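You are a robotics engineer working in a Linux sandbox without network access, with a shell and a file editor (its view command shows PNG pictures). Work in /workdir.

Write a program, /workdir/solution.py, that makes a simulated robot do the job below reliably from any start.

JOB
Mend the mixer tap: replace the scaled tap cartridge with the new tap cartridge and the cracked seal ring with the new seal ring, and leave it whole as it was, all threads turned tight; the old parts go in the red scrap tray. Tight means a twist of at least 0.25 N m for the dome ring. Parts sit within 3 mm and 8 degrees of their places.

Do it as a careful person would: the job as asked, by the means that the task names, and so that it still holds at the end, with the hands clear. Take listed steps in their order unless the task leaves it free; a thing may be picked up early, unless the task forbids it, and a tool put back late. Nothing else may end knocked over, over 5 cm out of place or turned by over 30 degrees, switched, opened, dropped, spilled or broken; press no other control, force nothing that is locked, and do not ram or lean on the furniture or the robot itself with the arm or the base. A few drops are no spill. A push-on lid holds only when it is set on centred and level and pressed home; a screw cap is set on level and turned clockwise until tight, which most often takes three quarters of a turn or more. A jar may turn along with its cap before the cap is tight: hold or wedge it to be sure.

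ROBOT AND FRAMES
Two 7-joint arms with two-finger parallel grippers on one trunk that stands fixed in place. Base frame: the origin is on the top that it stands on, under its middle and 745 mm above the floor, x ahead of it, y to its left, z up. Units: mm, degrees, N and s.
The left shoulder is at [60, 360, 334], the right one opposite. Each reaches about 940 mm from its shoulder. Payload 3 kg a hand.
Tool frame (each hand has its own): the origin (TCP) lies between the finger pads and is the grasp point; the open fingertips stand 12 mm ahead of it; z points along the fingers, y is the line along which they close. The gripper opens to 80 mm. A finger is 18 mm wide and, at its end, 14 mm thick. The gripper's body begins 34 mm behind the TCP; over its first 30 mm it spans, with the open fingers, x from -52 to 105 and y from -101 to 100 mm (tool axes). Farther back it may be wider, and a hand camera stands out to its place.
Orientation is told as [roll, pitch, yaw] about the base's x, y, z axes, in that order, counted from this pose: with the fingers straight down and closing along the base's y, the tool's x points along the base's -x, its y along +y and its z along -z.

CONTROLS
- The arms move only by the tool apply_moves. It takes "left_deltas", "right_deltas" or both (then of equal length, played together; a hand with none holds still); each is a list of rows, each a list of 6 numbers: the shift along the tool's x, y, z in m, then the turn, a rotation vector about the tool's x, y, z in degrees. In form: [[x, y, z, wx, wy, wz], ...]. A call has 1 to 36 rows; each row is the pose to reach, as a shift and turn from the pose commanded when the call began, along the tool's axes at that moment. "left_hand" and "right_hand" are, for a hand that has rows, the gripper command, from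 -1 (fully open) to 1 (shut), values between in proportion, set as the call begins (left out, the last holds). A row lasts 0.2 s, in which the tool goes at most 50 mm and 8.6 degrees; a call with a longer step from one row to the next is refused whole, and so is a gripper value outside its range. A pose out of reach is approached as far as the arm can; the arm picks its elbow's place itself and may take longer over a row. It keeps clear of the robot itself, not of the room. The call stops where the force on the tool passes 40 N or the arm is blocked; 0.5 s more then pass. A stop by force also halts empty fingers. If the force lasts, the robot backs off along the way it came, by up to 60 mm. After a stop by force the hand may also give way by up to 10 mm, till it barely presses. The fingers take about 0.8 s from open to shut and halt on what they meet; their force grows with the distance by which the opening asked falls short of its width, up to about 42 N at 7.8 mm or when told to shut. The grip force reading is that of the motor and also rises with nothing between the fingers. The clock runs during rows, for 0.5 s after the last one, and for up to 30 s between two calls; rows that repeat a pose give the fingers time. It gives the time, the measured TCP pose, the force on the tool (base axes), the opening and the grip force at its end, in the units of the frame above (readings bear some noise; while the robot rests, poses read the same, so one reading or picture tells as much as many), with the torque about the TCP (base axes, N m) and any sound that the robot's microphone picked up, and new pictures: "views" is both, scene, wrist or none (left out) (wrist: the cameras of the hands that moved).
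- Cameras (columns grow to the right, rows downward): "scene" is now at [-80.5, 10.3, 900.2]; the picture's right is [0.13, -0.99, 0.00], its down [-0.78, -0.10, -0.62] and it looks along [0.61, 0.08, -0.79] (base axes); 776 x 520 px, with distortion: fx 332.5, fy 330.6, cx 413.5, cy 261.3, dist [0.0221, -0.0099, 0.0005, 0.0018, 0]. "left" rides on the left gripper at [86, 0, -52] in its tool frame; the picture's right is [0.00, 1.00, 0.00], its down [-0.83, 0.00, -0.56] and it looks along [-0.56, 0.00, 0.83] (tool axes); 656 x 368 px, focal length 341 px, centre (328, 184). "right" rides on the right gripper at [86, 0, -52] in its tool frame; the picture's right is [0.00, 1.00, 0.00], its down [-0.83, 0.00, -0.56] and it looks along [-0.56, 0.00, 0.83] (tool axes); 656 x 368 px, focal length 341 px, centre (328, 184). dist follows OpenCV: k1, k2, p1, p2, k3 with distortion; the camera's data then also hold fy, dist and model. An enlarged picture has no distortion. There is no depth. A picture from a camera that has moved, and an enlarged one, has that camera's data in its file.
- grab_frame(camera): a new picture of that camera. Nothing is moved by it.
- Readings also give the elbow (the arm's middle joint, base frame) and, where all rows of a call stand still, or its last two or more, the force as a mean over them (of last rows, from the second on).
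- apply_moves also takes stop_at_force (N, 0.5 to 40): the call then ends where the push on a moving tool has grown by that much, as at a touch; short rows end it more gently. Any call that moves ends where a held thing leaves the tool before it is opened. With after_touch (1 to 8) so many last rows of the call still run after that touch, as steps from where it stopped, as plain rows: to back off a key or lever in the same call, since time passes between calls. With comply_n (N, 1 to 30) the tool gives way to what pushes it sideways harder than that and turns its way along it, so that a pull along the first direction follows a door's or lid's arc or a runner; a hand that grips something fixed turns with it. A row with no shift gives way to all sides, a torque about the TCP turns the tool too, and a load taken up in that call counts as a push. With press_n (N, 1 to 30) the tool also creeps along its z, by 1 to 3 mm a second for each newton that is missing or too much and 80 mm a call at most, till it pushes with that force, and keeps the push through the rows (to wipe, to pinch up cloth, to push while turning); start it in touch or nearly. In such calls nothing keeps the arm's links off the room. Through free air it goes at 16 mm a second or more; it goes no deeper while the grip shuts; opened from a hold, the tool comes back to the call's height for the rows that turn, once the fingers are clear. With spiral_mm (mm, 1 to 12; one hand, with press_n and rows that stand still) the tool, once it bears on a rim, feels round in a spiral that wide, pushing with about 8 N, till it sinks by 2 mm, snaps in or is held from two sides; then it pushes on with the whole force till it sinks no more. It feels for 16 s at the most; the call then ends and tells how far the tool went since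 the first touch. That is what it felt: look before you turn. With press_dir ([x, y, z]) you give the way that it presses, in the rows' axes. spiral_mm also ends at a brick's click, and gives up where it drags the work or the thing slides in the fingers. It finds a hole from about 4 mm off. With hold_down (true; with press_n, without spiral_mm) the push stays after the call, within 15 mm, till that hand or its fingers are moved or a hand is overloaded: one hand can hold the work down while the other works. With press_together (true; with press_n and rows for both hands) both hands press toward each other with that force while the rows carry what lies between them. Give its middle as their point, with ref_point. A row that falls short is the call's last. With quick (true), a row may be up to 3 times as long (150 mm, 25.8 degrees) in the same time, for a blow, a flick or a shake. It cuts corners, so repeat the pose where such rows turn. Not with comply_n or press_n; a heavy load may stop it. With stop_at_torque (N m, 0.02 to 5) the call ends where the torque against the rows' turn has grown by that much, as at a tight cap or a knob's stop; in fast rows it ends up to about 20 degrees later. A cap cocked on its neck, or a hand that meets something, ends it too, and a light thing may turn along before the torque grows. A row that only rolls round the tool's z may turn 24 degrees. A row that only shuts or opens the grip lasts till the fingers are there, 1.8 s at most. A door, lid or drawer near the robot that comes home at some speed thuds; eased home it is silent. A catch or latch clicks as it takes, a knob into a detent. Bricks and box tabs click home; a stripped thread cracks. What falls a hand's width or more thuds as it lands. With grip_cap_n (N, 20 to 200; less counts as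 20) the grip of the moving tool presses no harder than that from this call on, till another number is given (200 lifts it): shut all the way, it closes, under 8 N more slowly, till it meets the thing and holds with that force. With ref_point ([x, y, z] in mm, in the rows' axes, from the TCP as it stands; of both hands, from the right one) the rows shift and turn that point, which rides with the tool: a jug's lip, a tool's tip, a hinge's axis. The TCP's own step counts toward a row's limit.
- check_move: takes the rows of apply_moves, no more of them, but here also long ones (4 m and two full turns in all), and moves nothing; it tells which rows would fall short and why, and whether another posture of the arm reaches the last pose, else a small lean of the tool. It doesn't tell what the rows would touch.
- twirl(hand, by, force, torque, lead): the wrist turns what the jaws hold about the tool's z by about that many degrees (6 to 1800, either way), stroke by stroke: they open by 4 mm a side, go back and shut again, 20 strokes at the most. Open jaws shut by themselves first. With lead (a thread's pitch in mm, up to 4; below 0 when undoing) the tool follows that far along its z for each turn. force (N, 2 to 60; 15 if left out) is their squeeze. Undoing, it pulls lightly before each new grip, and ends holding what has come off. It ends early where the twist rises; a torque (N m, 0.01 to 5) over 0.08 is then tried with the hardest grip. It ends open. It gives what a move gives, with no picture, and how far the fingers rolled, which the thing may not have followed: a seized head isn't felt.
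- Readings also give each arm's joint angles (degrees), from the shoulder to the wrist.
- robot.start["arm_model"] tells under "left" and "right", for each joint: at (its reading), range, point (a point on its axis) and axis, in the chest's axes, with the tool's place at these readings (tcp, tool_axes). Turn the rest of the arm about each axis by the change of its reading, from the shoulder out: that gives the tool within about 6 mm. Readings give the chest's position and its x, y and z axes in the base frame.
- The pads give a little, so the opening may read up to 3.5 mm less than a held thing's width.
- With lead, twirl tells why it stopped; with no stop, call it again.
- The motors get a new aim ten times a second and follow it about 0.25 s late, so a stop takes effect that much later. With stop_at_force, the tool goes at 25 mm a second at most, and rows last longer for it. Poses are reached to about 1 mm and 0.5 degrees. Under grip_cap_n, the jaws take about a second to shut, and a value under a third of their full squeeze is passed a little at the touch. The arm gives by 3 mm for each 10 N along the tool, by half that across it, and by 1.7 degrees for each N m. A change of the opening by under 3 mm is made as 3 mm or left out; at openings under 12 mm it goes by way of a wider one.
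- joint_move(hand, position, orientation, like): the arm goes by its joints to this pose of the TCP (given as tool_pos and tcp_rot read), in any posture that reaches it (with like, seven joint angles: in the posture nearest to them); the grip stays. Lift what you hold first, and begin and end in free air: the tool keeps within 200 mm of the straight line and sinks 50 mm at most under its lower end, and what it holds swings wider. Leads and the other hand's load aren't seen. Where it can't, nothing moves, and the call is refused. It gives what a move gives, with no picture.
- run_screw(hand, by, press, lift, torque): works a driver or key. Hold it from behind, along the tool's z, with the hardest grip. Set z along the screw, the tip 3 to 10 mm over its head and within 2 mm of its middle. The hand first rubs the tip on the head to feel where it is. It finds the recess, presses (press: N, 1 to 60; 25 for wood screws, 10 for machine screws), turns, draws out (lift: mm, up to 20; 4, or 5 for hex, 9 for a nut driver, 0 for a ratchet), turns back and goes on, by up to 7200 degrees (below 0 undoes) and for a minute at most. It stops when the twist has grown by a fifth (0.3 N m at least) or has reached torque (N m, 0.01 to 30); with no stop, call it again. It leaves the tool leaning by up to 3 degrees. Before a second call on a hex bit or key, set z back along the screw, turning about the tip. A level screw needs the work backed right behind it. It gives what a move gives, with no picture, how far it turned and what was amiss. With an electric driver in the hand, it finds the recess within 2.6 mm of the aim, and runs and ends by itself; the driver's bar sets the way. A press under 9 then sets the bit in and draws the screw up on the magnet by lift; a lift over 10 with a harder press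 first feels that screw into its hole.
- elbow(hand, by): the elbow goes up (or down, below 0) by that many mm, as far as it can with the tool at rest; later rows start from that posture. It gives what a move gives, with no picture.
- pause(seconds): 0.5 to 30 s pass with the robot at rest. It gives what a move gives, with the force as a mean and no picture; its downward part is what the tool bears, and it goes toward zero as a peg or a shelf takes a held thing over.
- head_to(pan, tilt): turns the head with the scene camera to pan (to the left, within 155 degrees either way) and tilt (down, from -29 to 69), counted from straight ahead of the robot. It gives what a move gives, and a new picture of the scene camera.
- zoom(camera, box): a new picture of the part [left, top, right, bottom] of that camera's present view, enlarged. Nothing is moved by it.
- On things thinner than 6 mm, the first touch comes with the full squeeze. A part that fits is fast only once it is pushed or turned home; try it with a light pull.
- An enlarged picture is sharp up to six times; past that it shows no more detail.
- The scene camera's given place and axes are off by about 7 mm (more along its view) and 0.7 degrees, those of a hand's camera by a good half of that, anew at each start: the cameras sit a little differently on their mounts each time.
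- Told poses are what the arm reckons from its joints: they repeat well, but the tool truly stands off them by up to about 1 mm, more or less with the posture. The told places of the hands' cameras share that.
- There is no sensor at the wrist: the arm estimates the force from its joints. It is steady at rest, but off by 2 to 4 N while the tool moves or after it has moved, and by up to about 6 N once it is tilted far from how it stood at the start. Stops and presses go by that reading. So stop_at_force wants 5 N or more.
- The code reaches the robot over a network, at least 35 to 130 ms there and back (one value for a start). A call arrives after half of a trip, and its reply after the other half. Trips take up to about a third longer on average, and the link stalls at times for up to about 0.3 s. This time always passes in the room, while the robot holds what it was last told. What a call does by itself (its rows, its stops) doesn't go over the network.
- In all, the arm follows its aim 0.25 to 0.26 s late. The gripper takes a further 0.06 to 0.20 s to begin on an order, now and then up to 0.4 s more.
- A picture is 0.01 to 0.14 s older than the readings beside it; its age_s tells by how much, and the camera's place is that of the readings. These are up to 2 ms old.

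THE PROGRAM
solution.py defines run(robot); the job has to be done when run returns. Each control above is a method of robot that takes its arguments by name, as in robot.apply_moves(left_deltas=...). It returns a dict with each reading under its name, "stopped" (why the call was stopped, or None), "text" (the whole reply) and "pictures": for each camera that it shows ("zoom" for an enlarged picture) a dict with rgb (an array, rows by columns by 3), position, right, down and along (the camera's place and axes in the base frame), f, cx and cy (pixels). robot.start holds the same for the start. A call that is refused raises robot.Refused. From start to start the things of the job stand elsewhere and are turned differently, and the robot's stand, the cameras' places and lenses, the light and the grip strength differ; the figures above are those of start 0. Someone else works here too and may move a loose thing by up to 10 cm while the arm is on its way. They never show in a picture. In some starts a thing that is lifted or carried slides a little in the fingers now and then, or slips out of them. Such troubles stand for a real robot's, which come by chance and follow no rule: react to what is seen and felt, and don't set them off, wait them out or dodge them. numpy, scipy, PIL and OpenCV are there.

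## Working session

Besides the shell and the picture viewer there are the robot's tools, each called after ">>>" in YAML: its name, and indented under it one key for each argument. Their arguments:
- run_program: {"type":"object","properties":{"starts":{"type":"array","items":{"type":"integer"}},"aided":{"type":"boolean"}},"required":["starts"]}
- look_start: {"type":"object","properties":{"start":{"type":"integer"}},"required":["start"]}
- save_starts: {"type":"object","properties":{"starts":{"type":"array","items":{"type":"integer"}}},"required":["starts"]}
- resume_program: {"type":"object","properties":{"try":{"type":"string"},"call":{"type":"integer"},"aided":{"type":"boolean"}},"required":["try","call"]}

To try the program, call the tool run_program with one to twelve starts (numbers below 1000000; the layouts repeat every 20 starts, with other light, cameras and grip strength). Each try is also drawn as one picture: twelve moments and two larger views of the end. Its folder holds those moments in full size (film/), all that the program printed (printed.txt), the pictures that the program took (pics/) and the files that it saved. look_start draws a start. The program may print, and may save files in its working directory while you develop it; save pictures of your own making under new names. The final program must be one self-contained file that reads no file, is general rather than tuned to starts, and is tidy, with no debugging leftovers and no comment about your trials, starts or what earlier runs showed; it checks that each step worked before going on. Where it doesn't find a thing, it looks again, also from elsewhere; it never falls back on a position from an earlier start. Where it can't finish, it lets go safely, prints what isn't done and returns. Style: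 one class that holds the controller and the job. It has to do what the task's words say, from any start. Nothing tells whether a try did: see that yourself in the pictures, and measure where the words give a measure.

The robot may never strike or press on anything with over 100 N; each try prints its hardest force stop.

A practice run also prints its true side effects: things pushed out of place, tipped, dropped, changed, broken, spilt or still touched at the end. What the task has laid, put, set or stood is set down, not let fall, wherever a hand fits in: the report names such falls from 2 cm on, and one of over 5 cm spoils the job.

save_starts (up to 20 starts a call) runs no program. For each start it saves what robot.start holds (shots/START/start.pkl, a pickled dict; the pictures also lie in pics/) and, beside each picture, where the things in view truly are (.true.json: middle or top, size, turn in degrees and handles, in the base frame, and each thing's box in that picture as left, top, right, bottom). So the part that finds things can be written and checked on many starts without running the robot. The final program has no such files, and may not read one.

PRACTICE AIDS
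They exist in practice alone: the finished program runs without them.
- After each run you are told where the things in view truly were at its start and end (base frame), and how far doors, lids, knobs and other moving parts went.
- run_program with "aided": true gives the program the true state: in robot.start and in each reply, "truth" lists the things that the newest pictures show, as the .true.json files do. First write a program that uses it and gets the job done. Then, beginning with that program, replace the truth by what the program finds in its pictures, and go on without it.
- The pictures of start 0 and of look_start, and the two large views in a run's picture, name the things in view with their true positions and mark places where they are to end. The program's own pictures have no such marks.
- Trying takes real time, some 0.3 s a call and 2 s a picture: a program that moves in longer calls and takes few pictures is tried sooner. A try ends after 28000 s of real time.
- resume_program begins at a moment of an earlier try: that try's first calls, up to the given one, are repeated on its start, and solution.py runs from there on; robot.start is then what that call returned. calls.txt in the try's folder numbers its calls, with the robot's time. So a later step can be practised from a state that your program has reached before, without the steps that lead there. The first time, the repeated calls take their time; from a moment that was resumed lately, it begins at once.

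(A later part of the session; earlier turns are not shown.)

```bash
cd /workdir; cat src/d_job.py | sed -n 480,930p
```

```text
        thing.hemmed_in = 0
        self.set_opening(way.opening)
        self.travel(raised(tool, corners[:, 2].max() + 30 - tool[2, 3]))
        self.confirm(thing)
        tool = thing.pose @ way.pose
        self.require(self.feel(tool) < 3, f"the fingers met something at the {thing.name}")
        self.relax()
        self.grip(thing, way)
        self.in_hand = np.linalg.inv(way.pose)
        self.in_hand[[0, 2], 3] = moved(np.linalg.inv(self.tool()), thing.pose[:3, 3])[[0, 2]]

    def pick_up(self, thing):
        riding = self.is_riding() and tilt(self.old_cartridge.pose) < 45
        if thing is self.dome and self.on_tap(thing.pose) and thing.pose[2, 3] < self.seat(thing)[2, 3] + 6:
            self.unscrew()
        else:
            self.take(thing)
        start = self.aim
        stuck = self.move([raised(start, 14)], 2) or self.tool()[2, 3] < start[2, 3] + 10
        self.require(not stuck and self.read("wrist_force")[2] > -8, f"the {thing.name} doesn't come off")
        self.held = thing
        if thing is self.old_seal and riding:
            self.strip(start)
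        else:
            self.move([raised(start, 16)], 2)

    def strip(self, start):
        """Draws the old seal ring off the cartridge's neck. It stays round where the cartridge comes along."""
        way = self.way
        for shift in (0, 0.7, -0.7, 0):
            self.move([raised(start, 27)], 2)
            if self.read("grip_width") < 33:
                self.move([raised(start, 46)], 2)
                return
            self.feel(raised(start, -1), 2, 8)
            self.let_go()
            self.move([start @ frame((shift, 0, 0))], 2)
            self.grip(self.old_seal, way)
            self.held = self.old_seal
        self.let_go()
        raise RuntimeError("the old seal ring clings to the old cartridge")

    def check_grip(self):
        """Looks how the held thing sits in the fingers, as it may have slid; tells whether it was made out."""
        thing, view, back = self.held, self.look(), np.linalg.inv(self.tool())
        view.pose, view.screens = back @ view.pose, [(view.fingers[0][0], np.eye(4))]
        width, squash = float(self.read("grip_width")), np.eye(4)
        if thing in self.seals and 14 < width < 33:
            across, view.leeway = self.in_hand[1, :3], 2.5
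            squash[:3, :3] -= (1 - (width + 0.8) / 37) * np.outer(across, across)
        seeds = [nudged(np.eye(4), [x, 0, z, 0, pitch, 0]) @ self.in_hand @ squash
                 for x in (0, -5, 5) for z in (0, 6) for pitch in (0, -12, 12)]
        fits = [fit(thing.looks, seeds[0], [view], [1, 0.3, 0.3, 0.5, 1, 1], (6, 4, 3, 2))]
        fits += [fit(thing.looks, seed, [view], [3, 0.3, 3, 1.5, 4, 1], (8, 5, 3, 2, 2)) for seed in seeds]
        scores = [likeness(thing.looks, pose, [view]) - 0.02 * np.linalg.norm((pose - seeds[0])[:3, 3]) for pose in fits]
        if max(scores[1:]) < scores[0] + 0.08:
            scores = scores[:1]
        if max(scores) > 0.3:
            self.in_hand = fits[int(np.argmax(scores))] @ np.linalg.inv(squash)
        return max(scores) > 0.3

    def righting_cost(self, thing, pose):
        """How hard it is, for a thing that lies on its side in this pose, to get at it with the grip that rights it."""
        if not (thing.side_grips and 45 < tilt(pose) < 135):
            return 0.0
        way = thing.side_grips[0]
        tool = pose @ frame(yaw=bearing(pose[2, :2])) @ way.pose
        if not (in_range("right", tool) and self.is_clear([tool], self.standing(), way.opening, 4)
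                and (self.hand == "left" or self.reaches(tool))):
            return np.inf
        return 0.0 if self.is_clear([tool], self.standing(), way.opening) else 1000.0

    def put_down(self, places, room, headings, into=None):
        """Sets the held thing down at the best of these (cost, point) places, upright if the grip allows."""
        thing = self.held
        lean = posture(self.hand, np.linalg.inv(self.in_hand))[4:]
        steep = np.linalg.norm(lean)
        shares = [0] if steep > 80 else [1 - 12 / steep, 1 - 25 / steep, 0] if steep > 45 else [1, 0]
        options = []
        for (rank, share), heading in product(enumerate(shares), headings):
            tool = tool_pose(0, 0, 0, heading, *share * lean)
            lowest = min(moved(tool @ self.in_hand, thing.looks[0].corners)[:, 2].min(), -13.5)
            foot = at_height(moved(tool @ self.in_hand, middle_of(thing.looks)), lowest)
            for cost, point in places:
                wanted = bearing(point - SHOULDERS[self.hand]) if share * steep > 30 else self.heading()
                options.append((cost + 3000 * rank + abs(wrapped(heading - wanted)) / 5, frame(point - foot) @ tool,
                                self.way.opening, None))
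        tool, _ = self.choose(options, thing, max(point[2] for _, point in places), room,
                              lambda tool: 0.0 if into else self.righting_cost(thing, tool @ self.in_hand))
        place = tool @ self.in_hand
        self.travel(raised(tool, max(30, 105 - tool[2, 3])))
        if into:
            self.confirm(into)
        if thing not in self.seals:
            self.check_grip()
        lack = self.feel(self.holding_at(place, 4)) + 4
        self.require(lack < 15, f"the {thing.name} met something on its way down")
        if not self.reading["stopped"]:
            self.feel(self.holding_at(place, -1), 1, 8)
        self.let_go()
        if tilt(thing.pose) <= 45:
            thing.pose = frame(at_height(thing.pose[:3, 3], self.ground(thing.pose[:3, 3])), bearing(thing.pose[:3, 0]))

    def put_aside(self):
        """Sets the held thing down on a free part of the board, if possible one that both arms reach."""
        points = moved(self.board.pose, [(x, y, BOARD_TOP) for x in range(-210, 211, 30) for y in range(-100, 81, 30)])
        free = np.min([np.linalg.norm(points[:, None, :2] - shape.points[::3, :2], axis=2).min(1)
                       for shape in self.standing()], axis=0)
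        places = []
        for point, room in zip(points[free > 22], free[free > 22]):
            misses = sum(not 370 < apart(point, shoulder) < 770 for shoulder in SHOULDERS.values())
            cost = apart(point, self.held.pose[:3, 3]) + 3 * max(0, 90 - room)
            places.append((cost + 2000 * (room <= 40) + 2500 * misses, point))
        self.put_down(places, 25, range(0, 360, 15))

    def take_over(self, thing, giver):
        """Grips a part by its top, clear of the other hand, which holds it from below with its tool at giver."""
        fingers, middle = list(placed(finger_shape(45), giver)), middle_heading(self.hand, giver[:3, 3])

        def cost(way):
            tool = thing.pose @ way.pose
            room = min(gap(mine, other) for mine in placed(finger_shape(45), tool) for other in fingers)
            return abs(posture(self.hand, tool)[3] - middle) - 40 * room

        way = min(thing.grips, key=cost)
        tool = thing.pose @ way.pose
        self.set_opening(70)
        self.travel(tool @ frame(-120 * UP))
        self.require(not self.move([tool], 5, stop_at_force=12), "the hands got in each other's way")
        self.grip(thing, way)
        self.in_hand = np.linalg.inv(way.pose)

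    def turn_over(self):
        """Hands a part that is held from below to the other hand; where that fails, the first one keeps it."""
        thing = self.held
        self.travel(meeting_pose(self.hand))
        self.check_grip()
        giver, keeper = self.tool(), (self.hand, self.way, self.in_hand)
        thing.pose, self.held = giver @ self.in_hand, None
        self.switch(other_hand(self.hand))
        if self.attempt(f"turning the {thing.name} over", lambda: self.take_over(thing, giver)):
            taker = self.hand, self.way, self.in_hand
            self.switch(*keeper)
            keeper = taker
        self.set_opening(70)
        self.move([self.aim @ frame(-120 * UP)], 10)
        self.park()
        self.switch(*keeper)
        self.held = thing

    def fetch(self, thing):
        """Ends with the right hand holding the thing from its top."""
        for _ in range(5):
            self.locate(thing)
            self.pick_up(thing)
            if self.hand == "right" and any(self.way is way for way in thing.grips):
                return
            if any(self.way is way for way in thing.under_grips):
                self.turn_over()
            self.put_aside()
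        raise RuntimeError(f"the {thing.name} won't stand upright")

    def holding_at(self, pose, rise=0.0):
        """The tool's pose that has the held part in this pose, or so much above it."""
        return raised(pose @ np.linalg.inv(self.in_hand), rise)

    def insert(self, seat, hover, allowance, force=12):
        """Lines the held part up so far above its seat and leads it down, a little aside if it keeps catching."""
        for aside in ((0, 0), (0, 0), (1, 0), (-1, 0), (0, 1), (0, -1), (2, 0), (-2, 0)):
            self.move([self.holding_at(seat, hover)], 3)
            self.require(self.check_grip(), f"the {self.held.name} doesn't sit right in the fingers")
            self.move([self.holding_at(seat, hover)], 3)
            over, goal = (self.holding_at(seat, rise) @ frame((*aside, 0)) for rise in (hover - 4, -2))
            self.move([over, goal], 2.5, stop_at_force=force)
            if self.held.pose[2, 3] - seat[2, 3] < allowance:
                return
        raise RuntimeError(f"the {self.held.name} doesn't go to its seat")

    def facing(self, point, heading):
        """The upright pose at a point that a held round part has when the tool is at this heading."""
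        return frame(point, heading - posture(self.hand, np.linalg.inv(self.in_hand))[3])

    def regrip(self, heading):
        """Takes the dome ring anew, at the same height and this heading."""
        height = self.tool()[2, 3]
        self.let_go()
        self.roll(heading - self.heading())
        self.move([tool_pose(*self.tap.pose[:2, 3], height, heading)], 5)
        self.grip(self.dome, self.dome.grips[0])

    def unscrew(self):
        """Turns the dome ring until a light pull finds it free, and ends holding it."""
        first = middle_heading(self.hand, self.tap.pose[:3, 3]) - 120
        self.take(self.dome, first)
        for _ in range(10):
            self.require(not self.roll(240, 1.0), "the dome ring doesn't turn")
            aim, height = self.aim, self.tool()[2, 3]
            self.move([raised(aim, 4)], 1.5)
            if self.tool()[2, 3] > height + 2.5 and self.read("wrist_force")[2] > -5:
                return
            self.move([aim], 2)
            self.regrip(first)
        raise RuntimeError("the dome ring doesn't come off its thread")

    def tighten(self):
        """Turns the dome ring down until it bears a twist well above what counts as tight."""
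        first = middle_heading(self.hand, self.tap.pose[:3, 3]) + 120
        self.take(self.dome, first)
        for _ in range(14):
            slack = self.read("ft_torque")[2]
            if self.roll(-240, -1.2, 15, stop_at_torque=0.55) or self.read("ft_torque")[2] - slack > 0.35:
                twists = []
                while len(twists) < 3 or len(twists) < 9 and twists[-2] < twists[-1] < 0.7:
                    self.roll(-3, step=1)
                    twists.append(self.read("ft_torque")[2])
                if min(max(twists), max(twists) - slack) > 0.45:
                    self.roll(1)
                    self.let_go()
                    return
            self.regrip(first)
        raise RuntimeError("the dome ring doesn't get tight")

    # ------------------------------------------------------------ the steps

    def survey(self):
        self.aim = self.tool()
        self.use("right")
        scene = self.find_board()
        views = self.calibrate()
        for part in (self.lever, self.dome, self.old_cartridge, self.old_seal):
            part.pose = self.seat(part)
        scene.fingers = []
        fit(self.board.looks, self.board.pose, [scene], np.zeros(6), (10, 6, 4, 3, 2), [4, 4, 6, 0.5, 0.5, 0.5])
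        for thing in (self.leaflet, self.tray, self.cartridge, self.seal):
            thing.pose = self.spot(thing, [scene] + views[:4], self.tap.pose[:3, 3], 450)
        for thing in (self.tray, self.cartridge, self.seal):
            if thing.pose is None:
                self.locate(thing)
        self.surveyed = True

    def recover(self, thing):
        """Finds a part that has fallen or, for the old seal ring, has been carried along."""
        if thing is self.old_seal and thing.pose is None:
            thing.pose, thing.lost = self.old_cartridge.pose @ frame(CARTRIDGE_SHOULDER * UP), False
        self.locate(thing, self.hand if thing is self.old_seal else "right")

    def make_room(self, thing):
        """Sets aside the nearest part, as neither hand gets at the thing."""
        thing.hemmed_in = 0
        for other in self.neighbours(thing)[:1]:
            self.locate(other)
            self.pick_up(other)
            self.undo(other)
            self.put_aside()
            self.locate(other)

    def take_off(self, thing):
        """Takes a part off the tap and sets it aside."""
        self.locate(thing)
        if self.on_tap(thing.pose):
            self.undo(thing)
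            self.pick_up(thing)
            self.put_aside()
            self.locate(thing)
        self.require(not self.on_tap(thing.pose), f"the {thing.name} is still on the tap")

    def scrap(self, thing):
        """Puts an old part in the tray. The old seal ring comes out of the tap on the old cartridge's neck."""
        self.locate(self.tray, self.scrap_hand())
        self.locate(thing, self.scrap_hand())
        riding = self.is_riding()
        lies_with_it = riding and thing is self.old_seal and tilt(thing.pose) > 45
        if not (self.in_tray(thing) and (lies_with_it or self.tries >= 4)):
            self.pick_up(thing)
            if riding and thing is self.old_cartridge:
                self.old_seal.pose, self.old_seal.lost = None, True
            ends = [(25.0 * (39 - abs(x)), moved(self.tray.pose, (x, 0, TRAY_FLOOR))) for x in (-39, 39, -33, 33, -25, 25)]
            self.put_down(ends, 7, bearing(self.tray.pose[:3, 0]) + np.arange(0, 360, 15), self.tray)
            self.locate(thing, self.hand)
        self.require(self.in_tray(thing), f"the {thing.name} isn't in the tray")
        self.done.append(thing)

    def scrap_hand(self):
        """The hand that reaches both ends of the tray."""
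        far = self.tray.pose is not None and apart(self.tray.pose[:3, 3], SHOULDERS["right"]) > 765
        return "left" if far else "right"

    def undo(self, thing):
        self.done = [other for other in self.done if other is not thing]

    def hold_to(self, thing, condition, trouble):
        """Reopens a finished job where its result doesn't hold."""
        if not condition:
            self.undo(thing)
            raise RuntimeError(trouble)

    def verify(self, thing):
        """Looks whether a part that was fitted is still seated."""
        self.locate(thing)
        self.hold_to(thing, self.is_seated(thing), f"the {thing.name} has left its seat")

    def refit(self, thing):
        """Puts a part on the tap, unless it is there, and looks whether it is seated."""
        if self.on_tap(thing.pose):
            self.locate(thing)
        if thing is self.dome or not self.is_seated(thing):
            (self.fit_cartridge, self.fit_seal, self.fit_dome, self.fit_lever)[self.stack.index(thing)]()
            self.let_go()
            self.locate(thing)
        self.require(self.is_seated(thing), f"the {thing.name} isn't seated")
        self.done.append(thing)

    def fit_cartridge(self):
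        self.inspect(self.tap, "right")
        self.fetch(self.cartridge)
        self.travel(self.holding_at(self.seat(self.cartridge), 48))
        self.insert(self.seat(self.cartridge), 42, 2)

    def fit_seal(self):
        """Slips the squeezed ring over the stem, where it rounds out, and down the neck."""
        thing, heading = self.seal, bearing(self.tap.pose[:3, 0]) + 90
        self.verify(self.cartridge)
        neck = moved(self.cartridge.pose, CARTRIDGE_SHOULDER * UP)
        if self.on_tap(thing.pose):
            self.take(thing)
            self.held, heading = thing, self.heading()
        else:
            self.fetch(thing)
            self.travel(self.holding_at(self.facing(neck, heading), 48))
            upright = self.check_grip() and abs(self.in_hand[1, 2]) < 0.12
            self.require(upright, "the new seal ring doesn't sit right in the fingers")
            self.move([self.holding_at(self.facing(neck, heading), 42)], 3)
            self.require(self.feel(self.holding_at(self.facing(neck, heading), 24), 2.5) < 3,
                         "the new seal ring misses the stem")
        self.insert(self.facing(neck, heading), 24, 7, 9)

    def fit_dome(self):
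        thing = self.dome
        if not self.on_tap(thing.pose):
            self.verify(self.seal)
        if not self.is_seated(thing, 6):
            self.fetch(thing)
            seat = self.facing(self.seat(thing)[:3, 3], middle_heading(self.hand, self.tap.pose[:3, 3]) + 120)
            self.travel(self.holding_at(seat, 60))
            self.insert(seat, 54, 6.5)
            self.let_go()
        self.tighten()
        thing.pose = self.seat(thing)

    def fit_lever(self):
        thing = self.lever
        if not self.on_tap(thing.pose):
            self.locate(self.cartridge)
        self.fetch(thing)
        seat = frame(at_height(moved(self.cartridge.pose, 60 * UP), thing.seat), bearing(self.cartridge.pose[:3, 0]))
        self.travel(self.holding_at(seat, 32))
        self.sounds = ""
        self.insert(seat, 26, 4, 22)
        for step, force in ((0.7, 34), (2, 40), (4, 40)):
            if "snap" not in self.sounds:
                self.relax()
                self.feel(raised(self.aim, -10 - 8 * step), step, force)

    def check_tray(self):
        """Looks whether the old parts still lie in the tray."""
        self.locate(self.tray, self.scrap_hand())
        for part in (self.old_cartridge, self.old_seal):
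            self.locate(part, self.hand)
            self.hold_to(part, self.in_tray(part), f"the {part.name} has left the tray")
        self.done.append(self.tray)

    def job(self, thing):
        """Words and action for one of the jobs."""
        if thing is self.tray:
            return "checking the scrap tray", self.check_tray
        if thing in self.stack:
            return f"fitting the {thing.name}", lambda: self.refit(thing)
        return f"scrapping the {thing.name}", lambda: self.scrap(thing)

    def next_step(self):
        """What has to be done next, going by where the parts were last seen: words and action."""
        if not self.surveyed:
            return "finding the tap and the parts", self.survey
        for part in self.parts:
            if part.lost:
                return f"finding the {part.name}", lambda: self.recover(part)
            if part.hemmed_in > 1:
                return f"making room at the {part.name}", lambda: self.make_room(part)
        thing = next(thing for thing in self.jobs if thing not in self.done)
        if self.is_riding() and self.old_cartridge not in self.done:
            thing = self.old_cartridge
        above = self.stack[self.stack.index(thing) + 1:] if thing in self.stack else []
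        if thing not in self.stack and self.on_tap(thing.pose):
            above = self.stack
        for part in above[::-1]:
            if self.on_tap(part.pose):
                return f"taking the {part.name} off", lambda: self.take_off(part)
        return self.job(thing)

    def free_hand(self):
        """Sets down what the hand holds, if need be right where it is, and rises clear."""
        def set_aside():
            if self.held:
                self.move([raised(self.aim, 20)], 2)
                self.put_aside()

        def set_down():
            if self.held:
                self.feel(raised(self.aim, 13 - self.aim[2, 3]))

        def rise():
            self.let_go()
            self.move([raised(self.aim, max(0, 170 - self.aim[2, 3]))], 10)
            if self.elbow_swing() > 70:
                self.park()

        for action in (set_aside, set_down, rise):
            self.attempt("freeing the hand", action)

    def attempt(self, words, action):
        try:
            action()
            return True
        except Exception as trouble:
            print(f"Trouble in {words}: {trouble}")
            return False

    def run(self):
        setbacks = []
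        while len(self.done) < len(self.jobs) and len(setbacks) < 16:
            words, action = self.next_step()
            self.tries = setbacks.count(words)
            if self.tries == 6:
                break
            if not self.attempt(words, action):
                setbacks.append(words)
                self.free_hand()
        self.attempt("taking the hand clear", self.park)
        left = [self.job(thing)[0] for thing in self.jobs if thing not in self.done]
        print("Not done: " + ", ".join(left) if left else "The tap is mended.")


def run(robot):
    TapMender(robot).run()
```

```bash
cd /workdir; cat src/a_geometry.py src/c_shapes.py; cat dev/wrap.py dev/h3.py dev/drop.py dev/sh.sh
```

```text
from functools import lru_cache
from itertools import product
from types import SimpleNamespace

import cv2
import numpy as np
from scipy.ndimage import map_coordinates
from scipy.spatial import ConvexHull
from scipy.spatial.transform import Rotation

UP = np.array([0.0, 0.0, 1.0])


# ---------------------------------------------------------------- frames

def turn(axis, degrees):
    return Rotation.from_euler(axis, degrees, degrees=True).as_matrix()


def frame(position=(0, 0, 0), yaw=0.0, lean=np.eye(3)):
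    """A 4 x 4 pose: leant first, then turned about the vertical."""
    pose = np.eye(4)
    pose[:3, :3], pose[:3, 3] = turn("z", yaw) @ lean, position
    return pose


def moved(pose, points):
    return np.asarray(points, float) @ pose[:3, :3].T + pose[:3, 3]


def nudged(pose, step):
    """The pose shifted by step[:3] and turned about its origin by the rotation vector step[3:]."""
    out = pose.copy()
    out[:3, :3] = Rotation.from_rotvec(step[3:], degrees=True).as_matrix() @ pose[:3, :3]
    out[:3, 3] += step[:3]
    return out


def bearing(vector):
    return float(np.degrees(np.arctan2(vector[1], vector[0])))


def wrapped(degrees):
    return (degrees + 180.0) % 360.0 - 180.0


def at_height(point, z):
    return np.array([point[0], point[1], z], float)


def raised(pose, rise):
    return frame(rise * UP) @ pose


def tilt(pose):
    """The angle between a pose's z and the vertical."""
    return float(np.degrees(np.arccos(np.clip(pose[2, 2], -1, 1))))


def apart(a, b):
    """The level distance between two points."""
    return float(np.hypot(a[0] - b[0], a[1] - b[1]))


# ---------------------------------------------------------------- shapes

def solid(corners, tone=None, spacing=2.5):
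    """A convex solid: its faces, and points along its edges with the two faces that meet there.

    Its tone is the mix of red, green and blue in which it outshines what lies around it.
    A solid without a tone is not looked for; it only hides things and stands in the way.
    """
    corners = np.asarray(corners, float)
    hull = ConvexHull(corners)
    normals, rows = hull.equations[:, :3], []
    for face, (ends, others) in enumerate(zip(hull.simplices, hull.neighbors)):
        for k, other in enumerate(others):
            if other > face and normals[face] @ normals[other] < 0.99999:
                start, span = corners[ends[k - 1]], corners[ends[k - 2]] - corners[ends[k - 1]]
                length = np.linalg.norm(span)
                count = max(1, round(length / spacing))
                rows += [[start + span * (i + 0.5) / count, span / length, normals[face], normals[other]]
                         for i in range(count)]
    points, tangents, first, second = np.array(rows).transpose(1, 0, 2)
    return SimpleNamespace(planes=np.unique(hull.equations.round(6), axis=0), corners=corners, tone=tone,
                           points=points, tangents=tangents, first=first, second=second, hollow=False)


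def box(xs, ys, zs, tone=None, spacing=2.5):
    return solid([(x, y, z) for x in xs for y in ys for z in zs], tone, spacing)


def lathe(profile, tone=None, centre=(0, 0), sides=40):
    """A round solid from (radius, height) pairs."""
    angles = np.arange(sides) * 2 * np.pi / sides
    return solid([(centre[0] + r * np.cos(a), centre[1] + r * np.sin(a), z)
                  for r, z in profile for a in angles], tone)


def bore(radius, depth, tone):
    """A round hole right through a thing."""
    shape = lathe([(radius, 0), (radius, depth)], tone)
    shape.hollow = True
    return shape


def slab(half_x, half_y, radius, z):
    """The corners of a level rectangle with rounded corners."""
    return [(sx * (half_x - radius + radius * np.cos(a)), sy * (half_y - radius + radius * np.sin(a)), z)
            for sx in (-1, 1) for sy in (-1, 1) for a in np.linspace(0, np.pi / 2, 5)]


def bar(half_width, thickness, root, tip, tone):
    """A bar along y; root and tip give y and the height of its top."""
    return solid([(x, y, z - depth) for x in (-half_width, half_width) for y, z in (root, tip)
                  for depth in (0, thickness)], tone)


def corners_of(solids):
    return np.concatenate([shape.corners for shape in solids])


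def middle_of(solids):
    """The middle of a thing's main solid."""
    return solids[0].corners.mean(0)


def placed(solids, pose):
    """The solids as they stand in the room: sample points, their faces and their bounds."""
    for shape in solids:
        points = moved(pose, np.vstack([shape.points, shape.corners, shape.corners.mean(0)]))
        yield SimpleNamespace(points=points, planes=shape.planes @ np.linalg.inv(pose),
                              low=points.min(0), high=points.max(0))


def gap(one, other):
    """How far two placed solids are apart at least; below zero where they overlap."""
    bounds = max((one.low - other.high).max(), (other.low - one.high).max())
    if bounds > 40:
        return bounds
    return min((a.points @ b.planes[:, :3].T + b.planes[:, 3]).max(1).min() for a, b in ((one, other), (other, one)))


# ---------------------------------------------------------------- the things of the job
# Each is given in its own frame. The tap and its board share one: the origin lies on the table
# under the tap's axis, x runs along the board and the spout points along -y.

ANY, SHINY, WHITE, DARK = (0, 0, 0), (0.3, 0.3, 0.3), (0.5, 0.2, -0.1), (-0.1, -0.7, 0.6)
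RED, GREEN, BLUE = (0.6, -0.4, -0.2), (-0.6, 0.7, -0.3), (-0.5, -0.2, 0.6)
SAGE, WOOD, BRASS, NOT_GREEN = (-0.9, 0.6, 0.1), (0.5, 0.1, -0.6), (0.4, 0.3, -0.7), (0.6, -0.7, 0.3)
INK = (-0.3, -0.3, -0.3)
BOARD_TOP, TRAY_FLOOR, CARTRIDGE_SHOULDER = 12.0, 4.0, 32.2


def panel(corners, proud, tone, spacing):
    """A patch on the leaflet's sloping sheet; its corners are given along the sheet and up from its lower edge."""
    sheet = frame((0, -94, 2), 0, turn("x", 60.8))
    return solid(moved(sheet, [(x, up, z) for x, up in corners for z in (proud - 0.5, proud)]), tone, spacing)


BOARD = [box((-259.8, 259.8), (-139.8, 110), (11.9, 12), SAGE, 6)] + [
    box(np.multiply(xs, sx), np.multiply(ys, sy), (18.1, 18.6), WOOD, 2) for sx in (-1, 1) for sy in (-1, 1)
    for xs, ys in (((55.6, 62.7), (27.5, 52.7)), ((37.5, 56.5), (45.6, 52.7)))]
BOARD_BULK = [box((-260, 260), (-140, 110), (0, BOARD_TOP), None, 10), lathe([(16.3, 12), (16.3, 20)], centre=(205, 50))] + [
    box((37.5 * sx, 62.7 * sx), (27.5 * sy, 52.7 * sy), (12, 18)) for sx in (-1, 1) for sy in (-1, 1)]
TABLE = [box((-900, 900), (-900, 900), (-20, 0), None, 500)]
TAP = [box((-54.9, 54.9), (-44.9, 44.9), (12, 26.9), DARK), lathe([(27.15, 32), (27.15, 32.5)], SHINY),
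       lathe([(23.5, 26.9), (23.5, 85)]), lathe([(21, 85), (21, 96)], BRASS),
       bar(11, 13.5, (-20, 67), (-93.4, 73), ANY), lathe([(9, 48), (9, 62)], centre=(0, -84), sides=12)]
LEVER = [lathe([(22.8, 0), (22.8, 16), (20.1, 22)], ANY), bar(8.1, 6.2, (-19, 20.4), (-84.8, 30.7), ANY),
         lathe([(2.15, 24.2), (2.15, 24.7)], RED, (-4.04, -4.07), 16),
         lathe([(2.15, 24.2), (2.15, 24.7)], BLUE, (4.04, -4.07), 16)]
DOME = [lathe([(24.85, 0), (24.85, 16), (23.85, 19), (19.6, 22), (14.6, 24)], ANY),
        lathe([(12.75, 24), (12.75, 24.1)], ANY), lathe([(21.3, -0.1), (21.3, 0)], ANY)]
TRAY = [solid(slab(70.1, 50.1, 11.9, 24) + slab(70.1, 50.1, 11.9, 21) + slab(66.9, 48.5, 11.9, 0), RED, 4)]
TRAY_BULK = [box((-70, 70), (-50, 50), (0, TRAY_FLOOR))] + [
    box(xs, ys, (0, 24)) for sign in (-1, 1)
    for xs, ys in (((-70, 70), (45 * sign, 50 * sign)), ((65 * sign, 70 * sign), (-50, 50)))]
LEAFLET = [panel([(x, up) for x in (-210, 210) for up in (0, 301)], 0, ANY, 12),
           panel([(x, up) for x in (85, 165) for up in (51, 116)], 0.6, INK, 3),
           panel([(-80, 37), (-4, 15), (25, 52), (25, 62), (-9, 75), (-45, 86), (-58, 80)], 0.6, INK, 3)]
LEAFLET_BULK = [solid([(x, y, z) for x in (-210, 210) for y, z in ((-96, 0), (53, 265), (96, 265), (96, 0))], None, 8)]


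def cartridge_shape(body, neck, stem):
    return [lathe([(17.2, 0), (17.2, 32.2)], body), lathe([(12.05, 32.2), (12.05, 49), (11.05, 50)], neck),
            box((-3.95, 3.95), (-3.95, 3.95), (50, 67.6), stem, 1.5),
            box((-2.45, 2.45), (-20.15, -17), (23.1, 31.9), neck, 1)]


def seal_shape(ring, hole):
    return [lathe([(18.4, 0), (18.95, 0.6), (18.95, 5.1), (18.4, 5.7)], ring), bore(12.85, 5.7, hole)]


def resting(solids, lean, yaws):
    """The poses in which a thing may rest on the level 0, leant like this."""
    lowest = (solids[0].corners @ lean.T)[:, 2].min()
    return [frame(-lowest * UP, yaw, lean) for yaw in yaws]


def leant_all_round(rise, lean):
    return [frame(rise * UP, yaw, turn("x", lean)) @ frame(yaw=-yaw) for yaw in range(0, 360, 60)]


def tipped(thing, pose):
    """Poses near a level one in which a thing, either way up, leans on an edge."""
    middle = frame(middle_of(thing.looks))
    centre = frame((pose @ middle)[:3, 3])
    poses = [pose] + [pose @ middle @ frame(lean=turn("y", 180)) @ np.linalg.inv(middle)] * bool(thing.under_grips)
    return [centre @ place @ np.linalg.inv(centre) @ level for level in poses for place in leant_all_round(4, 20)]


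def make_thing(name, looks, bulk=None, leans=(), hue=(ANY, -1, 1), **facts):
    """leans pairs each lean about x in which the thing may rest with the yaws that are worth trying.

    hue is a tone with the least and the most tint of it that the thing shows.
    """
    rests = [pose for lean, yaws in leans for pose in resting(looks, turn("x", lean), yaws)]
    spare_grips = dict(makeshift_grips=[], side_grips=[], under_grips=[])
    return SimpleNamespace(name=name, looks=looks, bulk=bulk or looks, rests=rests, hue=hue,
                           pose=None, score=0.0, lost=False, hemmed_in=0, **{**spare_grips, **facts})


def grip_way(pose, width, cost=0.0, spare=13.0, give=3.5):
    """A way to hold a thing: the tool's pose in its frame, the opening to come with, the widths when it is held."""
    return SimpleNamespace(pose=pose, opening=width + spare, widths=(width - give, width + 3), cost=cost)


def altered(way, pose, extra_cost=0.0):
    return SimpleNamespace(**{**vars(way), "pose": pose, "cost": way.cost + extra_cost})


def grips(points, width, headings, aside=0.0, cost=0.0, **options):
    """Ways to hold an upright thing from above, at these points (y, z), the best first."""
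    return [grip_way(tool_pose(0, *point, heading) @ frame((0, aside, 0)), width, cost + 150.0 * rank, **options)
            for rank, point in enumerate(points) for heading in headings]


def under_grips(points, width, headings, cost=0.0):
    """Ways to hold a thing that lies upside down, at these points (y, z)."""
    return [grip_way(tool_pose(0, *point, heading, 0, 180), width, cost) for point in points for heading in headings]


def side_grips(height, width, pitch, skews=(0,), cost=0.0, **options):
    """Ways to hold a thing that lies with its x upward; the tool is so far from its axis and turned by a skew."""
    return [grip_way(tool_pose(0, 0, height, 0, 0, pitch) @ frame(yaw=skew), width, cost, **options) for skew in skews]


# ---------------------------------------------------------------- the arms

DOWN, ALL_SIDES = np.diag([-1.0, 1.0, -1.0]), (-135, -45, 45, 135)
SHOULDERS = {"left": np.array([60.0, 360.0, 334.0]), "right": np.array([60.0, -360.0, 334.0])}
UPPER_ARM, FOREARM, WRIST_OFFSET, WRIST_BACK = 327.0, 393.0, 88.0, 207.0
PALM = [box((-32, 32), (-102, 102), (-100, -34), None, 8), box((-54, 0), (-18, 18), (-100, -34), None, 8),
        box((30, 108), (-25, 25), (-80, -34), None, 8), lathe([(60, -270), (60, -100)], sides=8)]
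SLEEVE = [lathe([(70, -60), (70, FOREARM)], sides=8)]


@lru_cache(maxsize=None)
def finger_shape(opening):
    return [box((-10, 10), (side * opening / 2, side * (opening / 2 + thickness)), zs, None, 4)
            for side in (-1, 1) for thickness, zs in ((15, (-10, 10)), (27, (-34, -10)))]


def tool_pose(x, y, z, heading, roll=0.0, pitch=0.0):
    """Heading 0 has the fingers closing along y and the camera toward -x; pitch raises the camera."""
    return frame((x, y, z), heading, Rotation.from_rotvec([roll, pitch, 0], degrees=True).as_matrix() @ DOWN)


def other_hand(hand):
    return "left" if hand == "right" else "right"


def middle_heading(hand, point):
    """The heading that has the wrist in the middle of its range."""
    return bearing(point - SHOULDERS[hand]) + (45 if hand == "right" else -45)


def posture(hand, pose):
    """The six values of tool_pose, with the heading counted as the wrist has to turn."""
    attitude, middle = pose[:3, :3] @ DOWN, middle_heading(hand, pose[:3, 3])
    heading = middle + wrapped(2 * bearing(Rotation.from_matrix(attitude).as_quat()[:1:-1]) - middle)
    lean = Rotation.from_matrix(turn("z", -heading) @ attitude).as_rotvec(degrees=True)
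    return np.r_[pose[:3, 3], heading, lean[:2]]


def between(hand, start, goal, step):
    """Tool poses from start to goal, no further apart than step and than the wrist may turn in a row."""
    here, there = posture(hand, start), posture(hand, goal)
    count = int(max(np.linalg.norm((there - here)[:3]) / step, np.linalg.norm((there - here)[3:]) / 7.5)) + 1
    return [tool_pose(*values) for values in np.linspace(here, there, count + 1)[1:]]


def meeting_pose(hand):
    """Where a hand points at the other one, to hand something over."""
    point = np.array([480.0, 0.0, 330.0])
    swing = frame(point, 0, turn("x", 90 if hand == "right" else -90))
    return swing @ tool_pose(0, 0, 0, middle_heading(hand, point))


def row_to(start, goal):
    step = np.linalg.inv(start) @ goal
    return np.r_[step[:3, 3] / 1000, Rotation.from_matrix(step[:3, :3]).as_rotvec(degrees=True)].tolist()


def after_row(start, row, share=1.0):
    return start @ nudged(np.eye(4), share * np.multiply(row, [1000, 1000, 1000, 1, 1, 1]))


def wrist_place(hand, tool):
    behind = moved(tool, -WRIST_BACK * UP)
    toward = SHOULDERS[hand] + 250 * UP - behind
    toward -= tool[:3, 2] * (toward @ tool[:3, 2])
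    return behind + WRIST_OFFSET * toward / np.linalg.norm(toward)


def in_range(hand, tool):
    """Tells whether the arm can stretch or fold and its wrist can turn that far."""
    values, wrist = posture(hand, tool), wrist_place(hand, tool)
    return (abs(values[3] - middle_heading(hand, values[:3])) < 150 and apart(wrist, SHOULDERS[hand]) > 240
            and np.linalg.norm(wrist - SHOULDERS[hand]) < UPPER_ARM + FOREARM)


def forearm_pose(hand, tool):
    """Where the forearm lies, from the wrist along its z to the elbow, with the elbow up."""
    wrist = wrist_place(hand, tool)
    line = SHOULDERS[hand] - wrist
    span = np.linalg.norm(line)
    bend = np.arccos(np.clip((FOREARM ** 2 + span ** 2 - UPPER_ARM ** 2) / (2 * FOREARM * span), -1, 1))
    return frame(wrist, bearing(line), turn("y", np.degrees(np.arccos(line[2] / span) - bend)))


# ================================================================ DEV LOGGING (never part of the final program)
import pickle, time, traceback, sys
_LOG = open('dev.txt', 'w'); _EV = []; _T = {}; _PIC = [0]
_NAMES = {'lever': 'tap lever', 'dome ring': 'dome ring', 'old cartridge': 'scaled tap cartridge', 'new cartridge': 'tap cartridge',
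          'old seal ring': 'cracked seal ring', 'new seal ring': 'seal ring', 'scrap tray': 'scrap tray', 'tap': 'tap body', 'leaflet': 'mixer tap leaflet', 'board': 'mixer tap board'}
_MID = {'lever': (0, -32.6, 16), 'dome ring': (0, 0, 12), 'old cartridge': (0, -1.5, 34), 'new cartridge': (0, -1.5, 34), 'old seal ring': (0, 0, 3), 'new seal ring': (0, 0, 3),
        'scrap tray': (0, 0, 12.5), 'tap': (0, -26.7, 54), 'leaflet': (0, 0, 133), 'board': (0, -15, 11)}
def _log(*a): print(*a, file=_LOG, flush=True)
def _r(x, n=1): return np.round(np.asarray(x, float), n).tolist()
def _cmp(thing, pose):
    if pose is None: return 'None'
    t = _T.get(_NAMES.get(thing.name)); s = f"p {_r(pose[:3, 3])} yaw {bearing(pose[:3, 0]):.1f} tilt {tilt(pose):.1f}"
    if t and 'centre' in t: s += f" | err {_r(moved(pose, _MID[thing.name]) - t['centre'])} true yaw {t['yaw']} tilt {t['tilt']}"
    return s
class _Spy:
    def __init__(s, robot): s._r = robot; s.start = robot.start if 'scene' in robot.start.get('pictures', {}) else {**robot.start, 'pictures': {'scene': {'rgb': np.zeros((520, 776, 3))}}}; s.Refused = robot.Refused; s.n = 0; s._note(robot.start)
    def _note(s, o):
        for t in o.get('truth') or []: _T[t['name']] = t
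    def __getattr__(s, name):
        def f(**k):
            o = getattr(s._r, name)(**k); s.n += 1; s._note(o)
            if name == 'apply_moves':
                h = 'left' if 'left_deltas' in k else 'right'; rows = k[h + '_deltas']
                _log(f"    {s.n} t{o['clock']} {h[0]} n{len(rows)} d{_r(np.array(rows[-1]) * [1000, 1000, 1000, 1, 1, 1])}", {a: b for a, b in k.items() if 'deltas' not in a} or '',
                     '->', o[h + '_tool_pos'], o[h + '_tcp_rot'], 'F', o[h + '_wrist_force'], 'T', o[h + '_ft_torque'][2], 'w', o[h + '_grip_width'], 'g', o[h + '_grip_force'], 'J', [round(x) for x in o[h + '_joint angles']], 'E', round(o[h + '_elbow'][2]),
                     'HEARD ' + str(o['heard']) if o.get('heard') else '', 'STOP ' + o['stopped'][:110] if o['stopped'] else '', 'SHORT' if 'out of reach' in o['text'] else '')
            elif name in ('grab_frame', 'zoom'): _PIC[0] = s.n; _log(f"    {s.n} picture")
            elif name in ('elbow', 'joint_move'): _log(f"    {s.n} {name}", k, '->', o[k['hand'] + '_tool_pos'], 'J', [round(x) for x in o[k['hand'] + '_joint angles']], 'E', round(o[k['hand'] + '_elbow'][2]))
            elif name == 'check_move': _log(f"    {s.n} check", o['text'][:100])
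            return o
        return f
def _wrap(name, after=None):
    inner = getattr(TapMender, name)
    def f(self, *a, **k):
        t0 = time.process_time()
        if after is None: _log(f"# {name}", *[x.name for x in a if hasattr(x, 'name')], f"(call {self.robot.n} t{self.reading['clock']})")
        try: out = inner(self, *a, **k)
        except RuntimeError as e: _log(f"  !! {name}: {e}"); raise
        except Exception: _log(traceback.format_exc()[-900:]); raise
        if after: _log(f"  {name} [{time.process_time() - t0:.1f}s]", after(self, out, *a))
        return out
    setattr(TapMender, name, f)
def _keep(self, kind, thing, views, pose):
    _EV.append(dict(kind=kind, name=thing.name, pose=pose, views=[dict(n=v.n, pose=v.pose.copy(), tool=v.tool, w=v.w) for v in views if hasattr(v, 'n')],
                    world={t.name: t.pose for t in self.things}, truth=dict(_T), hand=self.hand))
_look = TapMender.look
def _l(self):
    v = _look(self); v.n = _PIC[0]; v.tool = self.tool(); v.w = float(self.read('grip_width')); self._view = v; return v
TapMender.look = _l
def _spot(self, pose, thing, views, *a):
    _keep(self, 'spot', thing, views, pose)
    return f"{thing.name}: {_cmp(thing, pose)} like {[round(float(likeness(thing.looks, pose, [v])), 2) for v in views] if pose is not None else ''}" + (f' tint {tint(thing.looks, pose, views, thing.hue[0]):.2f}' if pose is not None and any(thing.hue[0]) else '')
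_cg = TapMender.check_grip
def _cg2(self):
    self._old = self.in_hand; return _cg(self)
TapMender.check_grip = _cg2
def _grip(self, ok):
    p, o = self.in_hand, self._old; _keep(self, 'grip', self.held, [self._view], o)
    return f"{self.held.name}: {ok} diff {_r(p[:3, 3] - o[:3, 3])} rot {_r(Rotation.from_matrix(p[:3, :3] @ o[:3, :3].T).as_rotvec(degrees=True))} like {likeness(self.held.looks, p, [self._view]):.2f} {_cmp(self.held, self.tool() @ p)}"
_wrap('spot', _spot); _wrap('check_grip', _grip)
_wrap('refit_tap', lambda s, o, v: f"{_cmp(s.tap, s.tap.pose)} like {likeness(TAP, s.tap.pose, v):.2f}")
_wrap('calibrate', lambda s, o: f"{_cmp(s.tap, s.tap.pose)} like {likeness(s.board.looks, s.tap.pose, o):.2f} mount {_r(s.mounts[s.hand][:3, 3])}")
_wrap('choose', lambda s, o, *a: _r(posture(s.hand, o[0])))
_wrap('confirm', lambda s, o, t: (_keep(s, 'confirm', t, [s._view], t.pose), f"{t.name} {_cmp(t, t.pose)} like {likeness(t.looks, t.pose, [s._view]):.2f}")[1])
for _n in ('survey', 'take_off', 'scrap', 'fit_cartridge', 'fit_seal', 'fit_dome', 'fit_lever', 'free_hand', 'put_down', 'pick_up', 'tighten', 'insert', 'refit', 'recover', 'make_room', 'turn_over', 'take_over', 'strip'): _wrap(_n)
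def run(robot):
    try: TapMender(_Spy(robot)).run()
    except Exception: _log(traceback.format_exc()); print(traceback.format_exc()[-600:])
    pickle.dump(_EV, open('events.pkl', 'wb'))

def _survey(self):
    self.aim = self.tool(); self.use("right")
    run, call, lost, done = _RESUME
    ev = [e for e in pickle.load(open(f'/workdir/runs/{run}/events.pkl', 'rb')) if e['views'] and e['views'][0]['n'] <= call]
    for t in self.things: t.pose = ev[-1]['world'][t.name]
    self.move([raised(self.aim, max(0, 250 - self.aim[2, 3]))], 10)
    if self.elbow_swing() > 70: self.park()
    self.calibrate()
    for n in lost: getattr(self, n).lost = True
    self.done = [getattr(self, n) for n in done]
    self.surveyed = True
TapMender.survey = _survey

# ---- DEV: lets go of the load now and then in mid-carry, to exercise the recovery
import random
_DROPS = {}
_play = TapMender.play
def _p(self, rows, **options):
    t = self.held
    key = t and (t.name, len(self.done))
    if t and not options and len(rows) > 7 and np.hypot(*rows[-1][:2]) > 0.02 and _DROPS.get(key, 0) < 1 and random.random() < _P.get(t.name, _P['*']):
        _DROPS[key] = _DROPS.get(key, 0) + 1
        k = random.randrange(1, len(rows) - 2); aim = self.aim
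        _play(self, rows[:k])
        rest = [row_to(self.aim, after_row(aim, r)) for r in rows[k:k + 3]]
        _log(f"# DROP {t.name} at {_r(t.pose[:3, 3])}")
        self.held = None
        _play(self, rest, **{f"{self.hand}_hand": float(np.clip(1 - (self.way.widths[1] + 8) / 40, -1, 1))})
        t.pose = self.tool() @ self.in_hand
        self.lose(t)
    return _play(self, rows, **options)
TapMender.play = _p
_P = {'*': 0.35}
#!/bin/bash
# compact view of a dev log: sh.sh RUN FROMCALL TOCALL
awk -v a=$2 -v b=$3 '{ if ($1 ~ /^[0-9]+$/) n=$1+0; if (n>=a && n<=b) print }' /workdir/runs/$1/dev.txt | grep -v 'picture\|refit_tap' | sed -E "s/ +([0-9]+) t[0-9.]+ (. n[0-9]+) d\[[^]]*\].*-> (\[[^]]*\]) (\[[^]]*\]) F (\[[^]]*\]) (T [-0-9.]+) (w [0-9.]+) g [-0-9.]+ (J \[[^]]*\]) E [0-9]+/\1 \2 \3 \4 F\5 \7 \8/" | cut -c1-${4:-175}
```

>>> resume_program:
  try: "057_start0"
  call: 179
  aided: true

```text
start 0: the program ran to its end; ended at 923 s after 372 calls; force stops 0; side effects: none; picture: runs/058_start0/film.png
truly, at the start (base frame, mm): tap cartridge middle [479.0, 140.0, 46.0], turned -72.0 degrees; seal ring middle [612.0, 202.0, 23.0], turned 45.0 degrees; dome ring middle [502.0, 21.0, 98.0], turned 45.0 degrees; tap lever middle [525.0, -2.0, 131.0], turned 45.0 degrees; red scrap tray top [674.0, 90.0, 16.0], turned 45.0 degrees; tap body middle [521.0, 2.0, 54.0], turned 45.0 degrees; mixer tap board middle [513.0, 11.0, 11.0], turned 45.0 degrees; scrap tray middle [674.0, 90.0, 25.0], turned 45.0 degrees; mixer tap leaflet middle [270.0, 176.0, 133.0], turned 44.0 degrees; blue pyjama top middle [421.0, 582.0, 39.0], its own corners (two of the hem, then the upper outer ends) [[609.0, 566.0, 2.0], [404.0, 769.0, 2.0], [387.0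, 647.0, 47.0], [481.0, 546.0, 47.0]], the middle of its top edge [491.0, 654.0, 47.0], 43% lying open
truly, at the end (base frame, mm): tap cartridge middle [502.0, 19.0, 98.0], turned 44.0 degrees; seal ring middle [501.0, 21.0, 99.0], turned 33.0 degrees; dome ring middle [501.0, 21.0, 98.0], turned -132.0 degrees; tap lever middle [524.0, -3.0, 131.0], turned 44.0 degrees; scaled tap cartridge middle [647.0, 59.0, 50.0], turned 54.0 degrees; cracked seal ring middle [646.0, 60.0, 51.0], turned 48.0 degrees; red scrap tray top [674.0, 90.0, 16.0], turned 45.0 degrees; blue pyjama top middle [421.0, 582.0, 39.0], its own corners (two of the hem, then the upper outer ends) [[609.0, 566.0, 2.0], [404.0, 769.0, 2.0], [387.0, 647.0, 47.0], [481.0, 546.0, 47.0]], the middle of its top edge [491.0, 654.0, 47.0], 43% lying open
Trouble in scrapping the old seal ring: the old seal ring clings to the old cartridge
Trouble in scrapping the old seal ring: the old seal ring clings to the old cartridge
Trouble in scrapping the old seal ring: the old seal ring clings to the old cartridge
Trouble in scrapping the old seal ring: the old seal ring clings to the old cartridge
Trouble in fitting the new seal ring: the new seal ring slipped out of the fingers
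The tap is mended.
```

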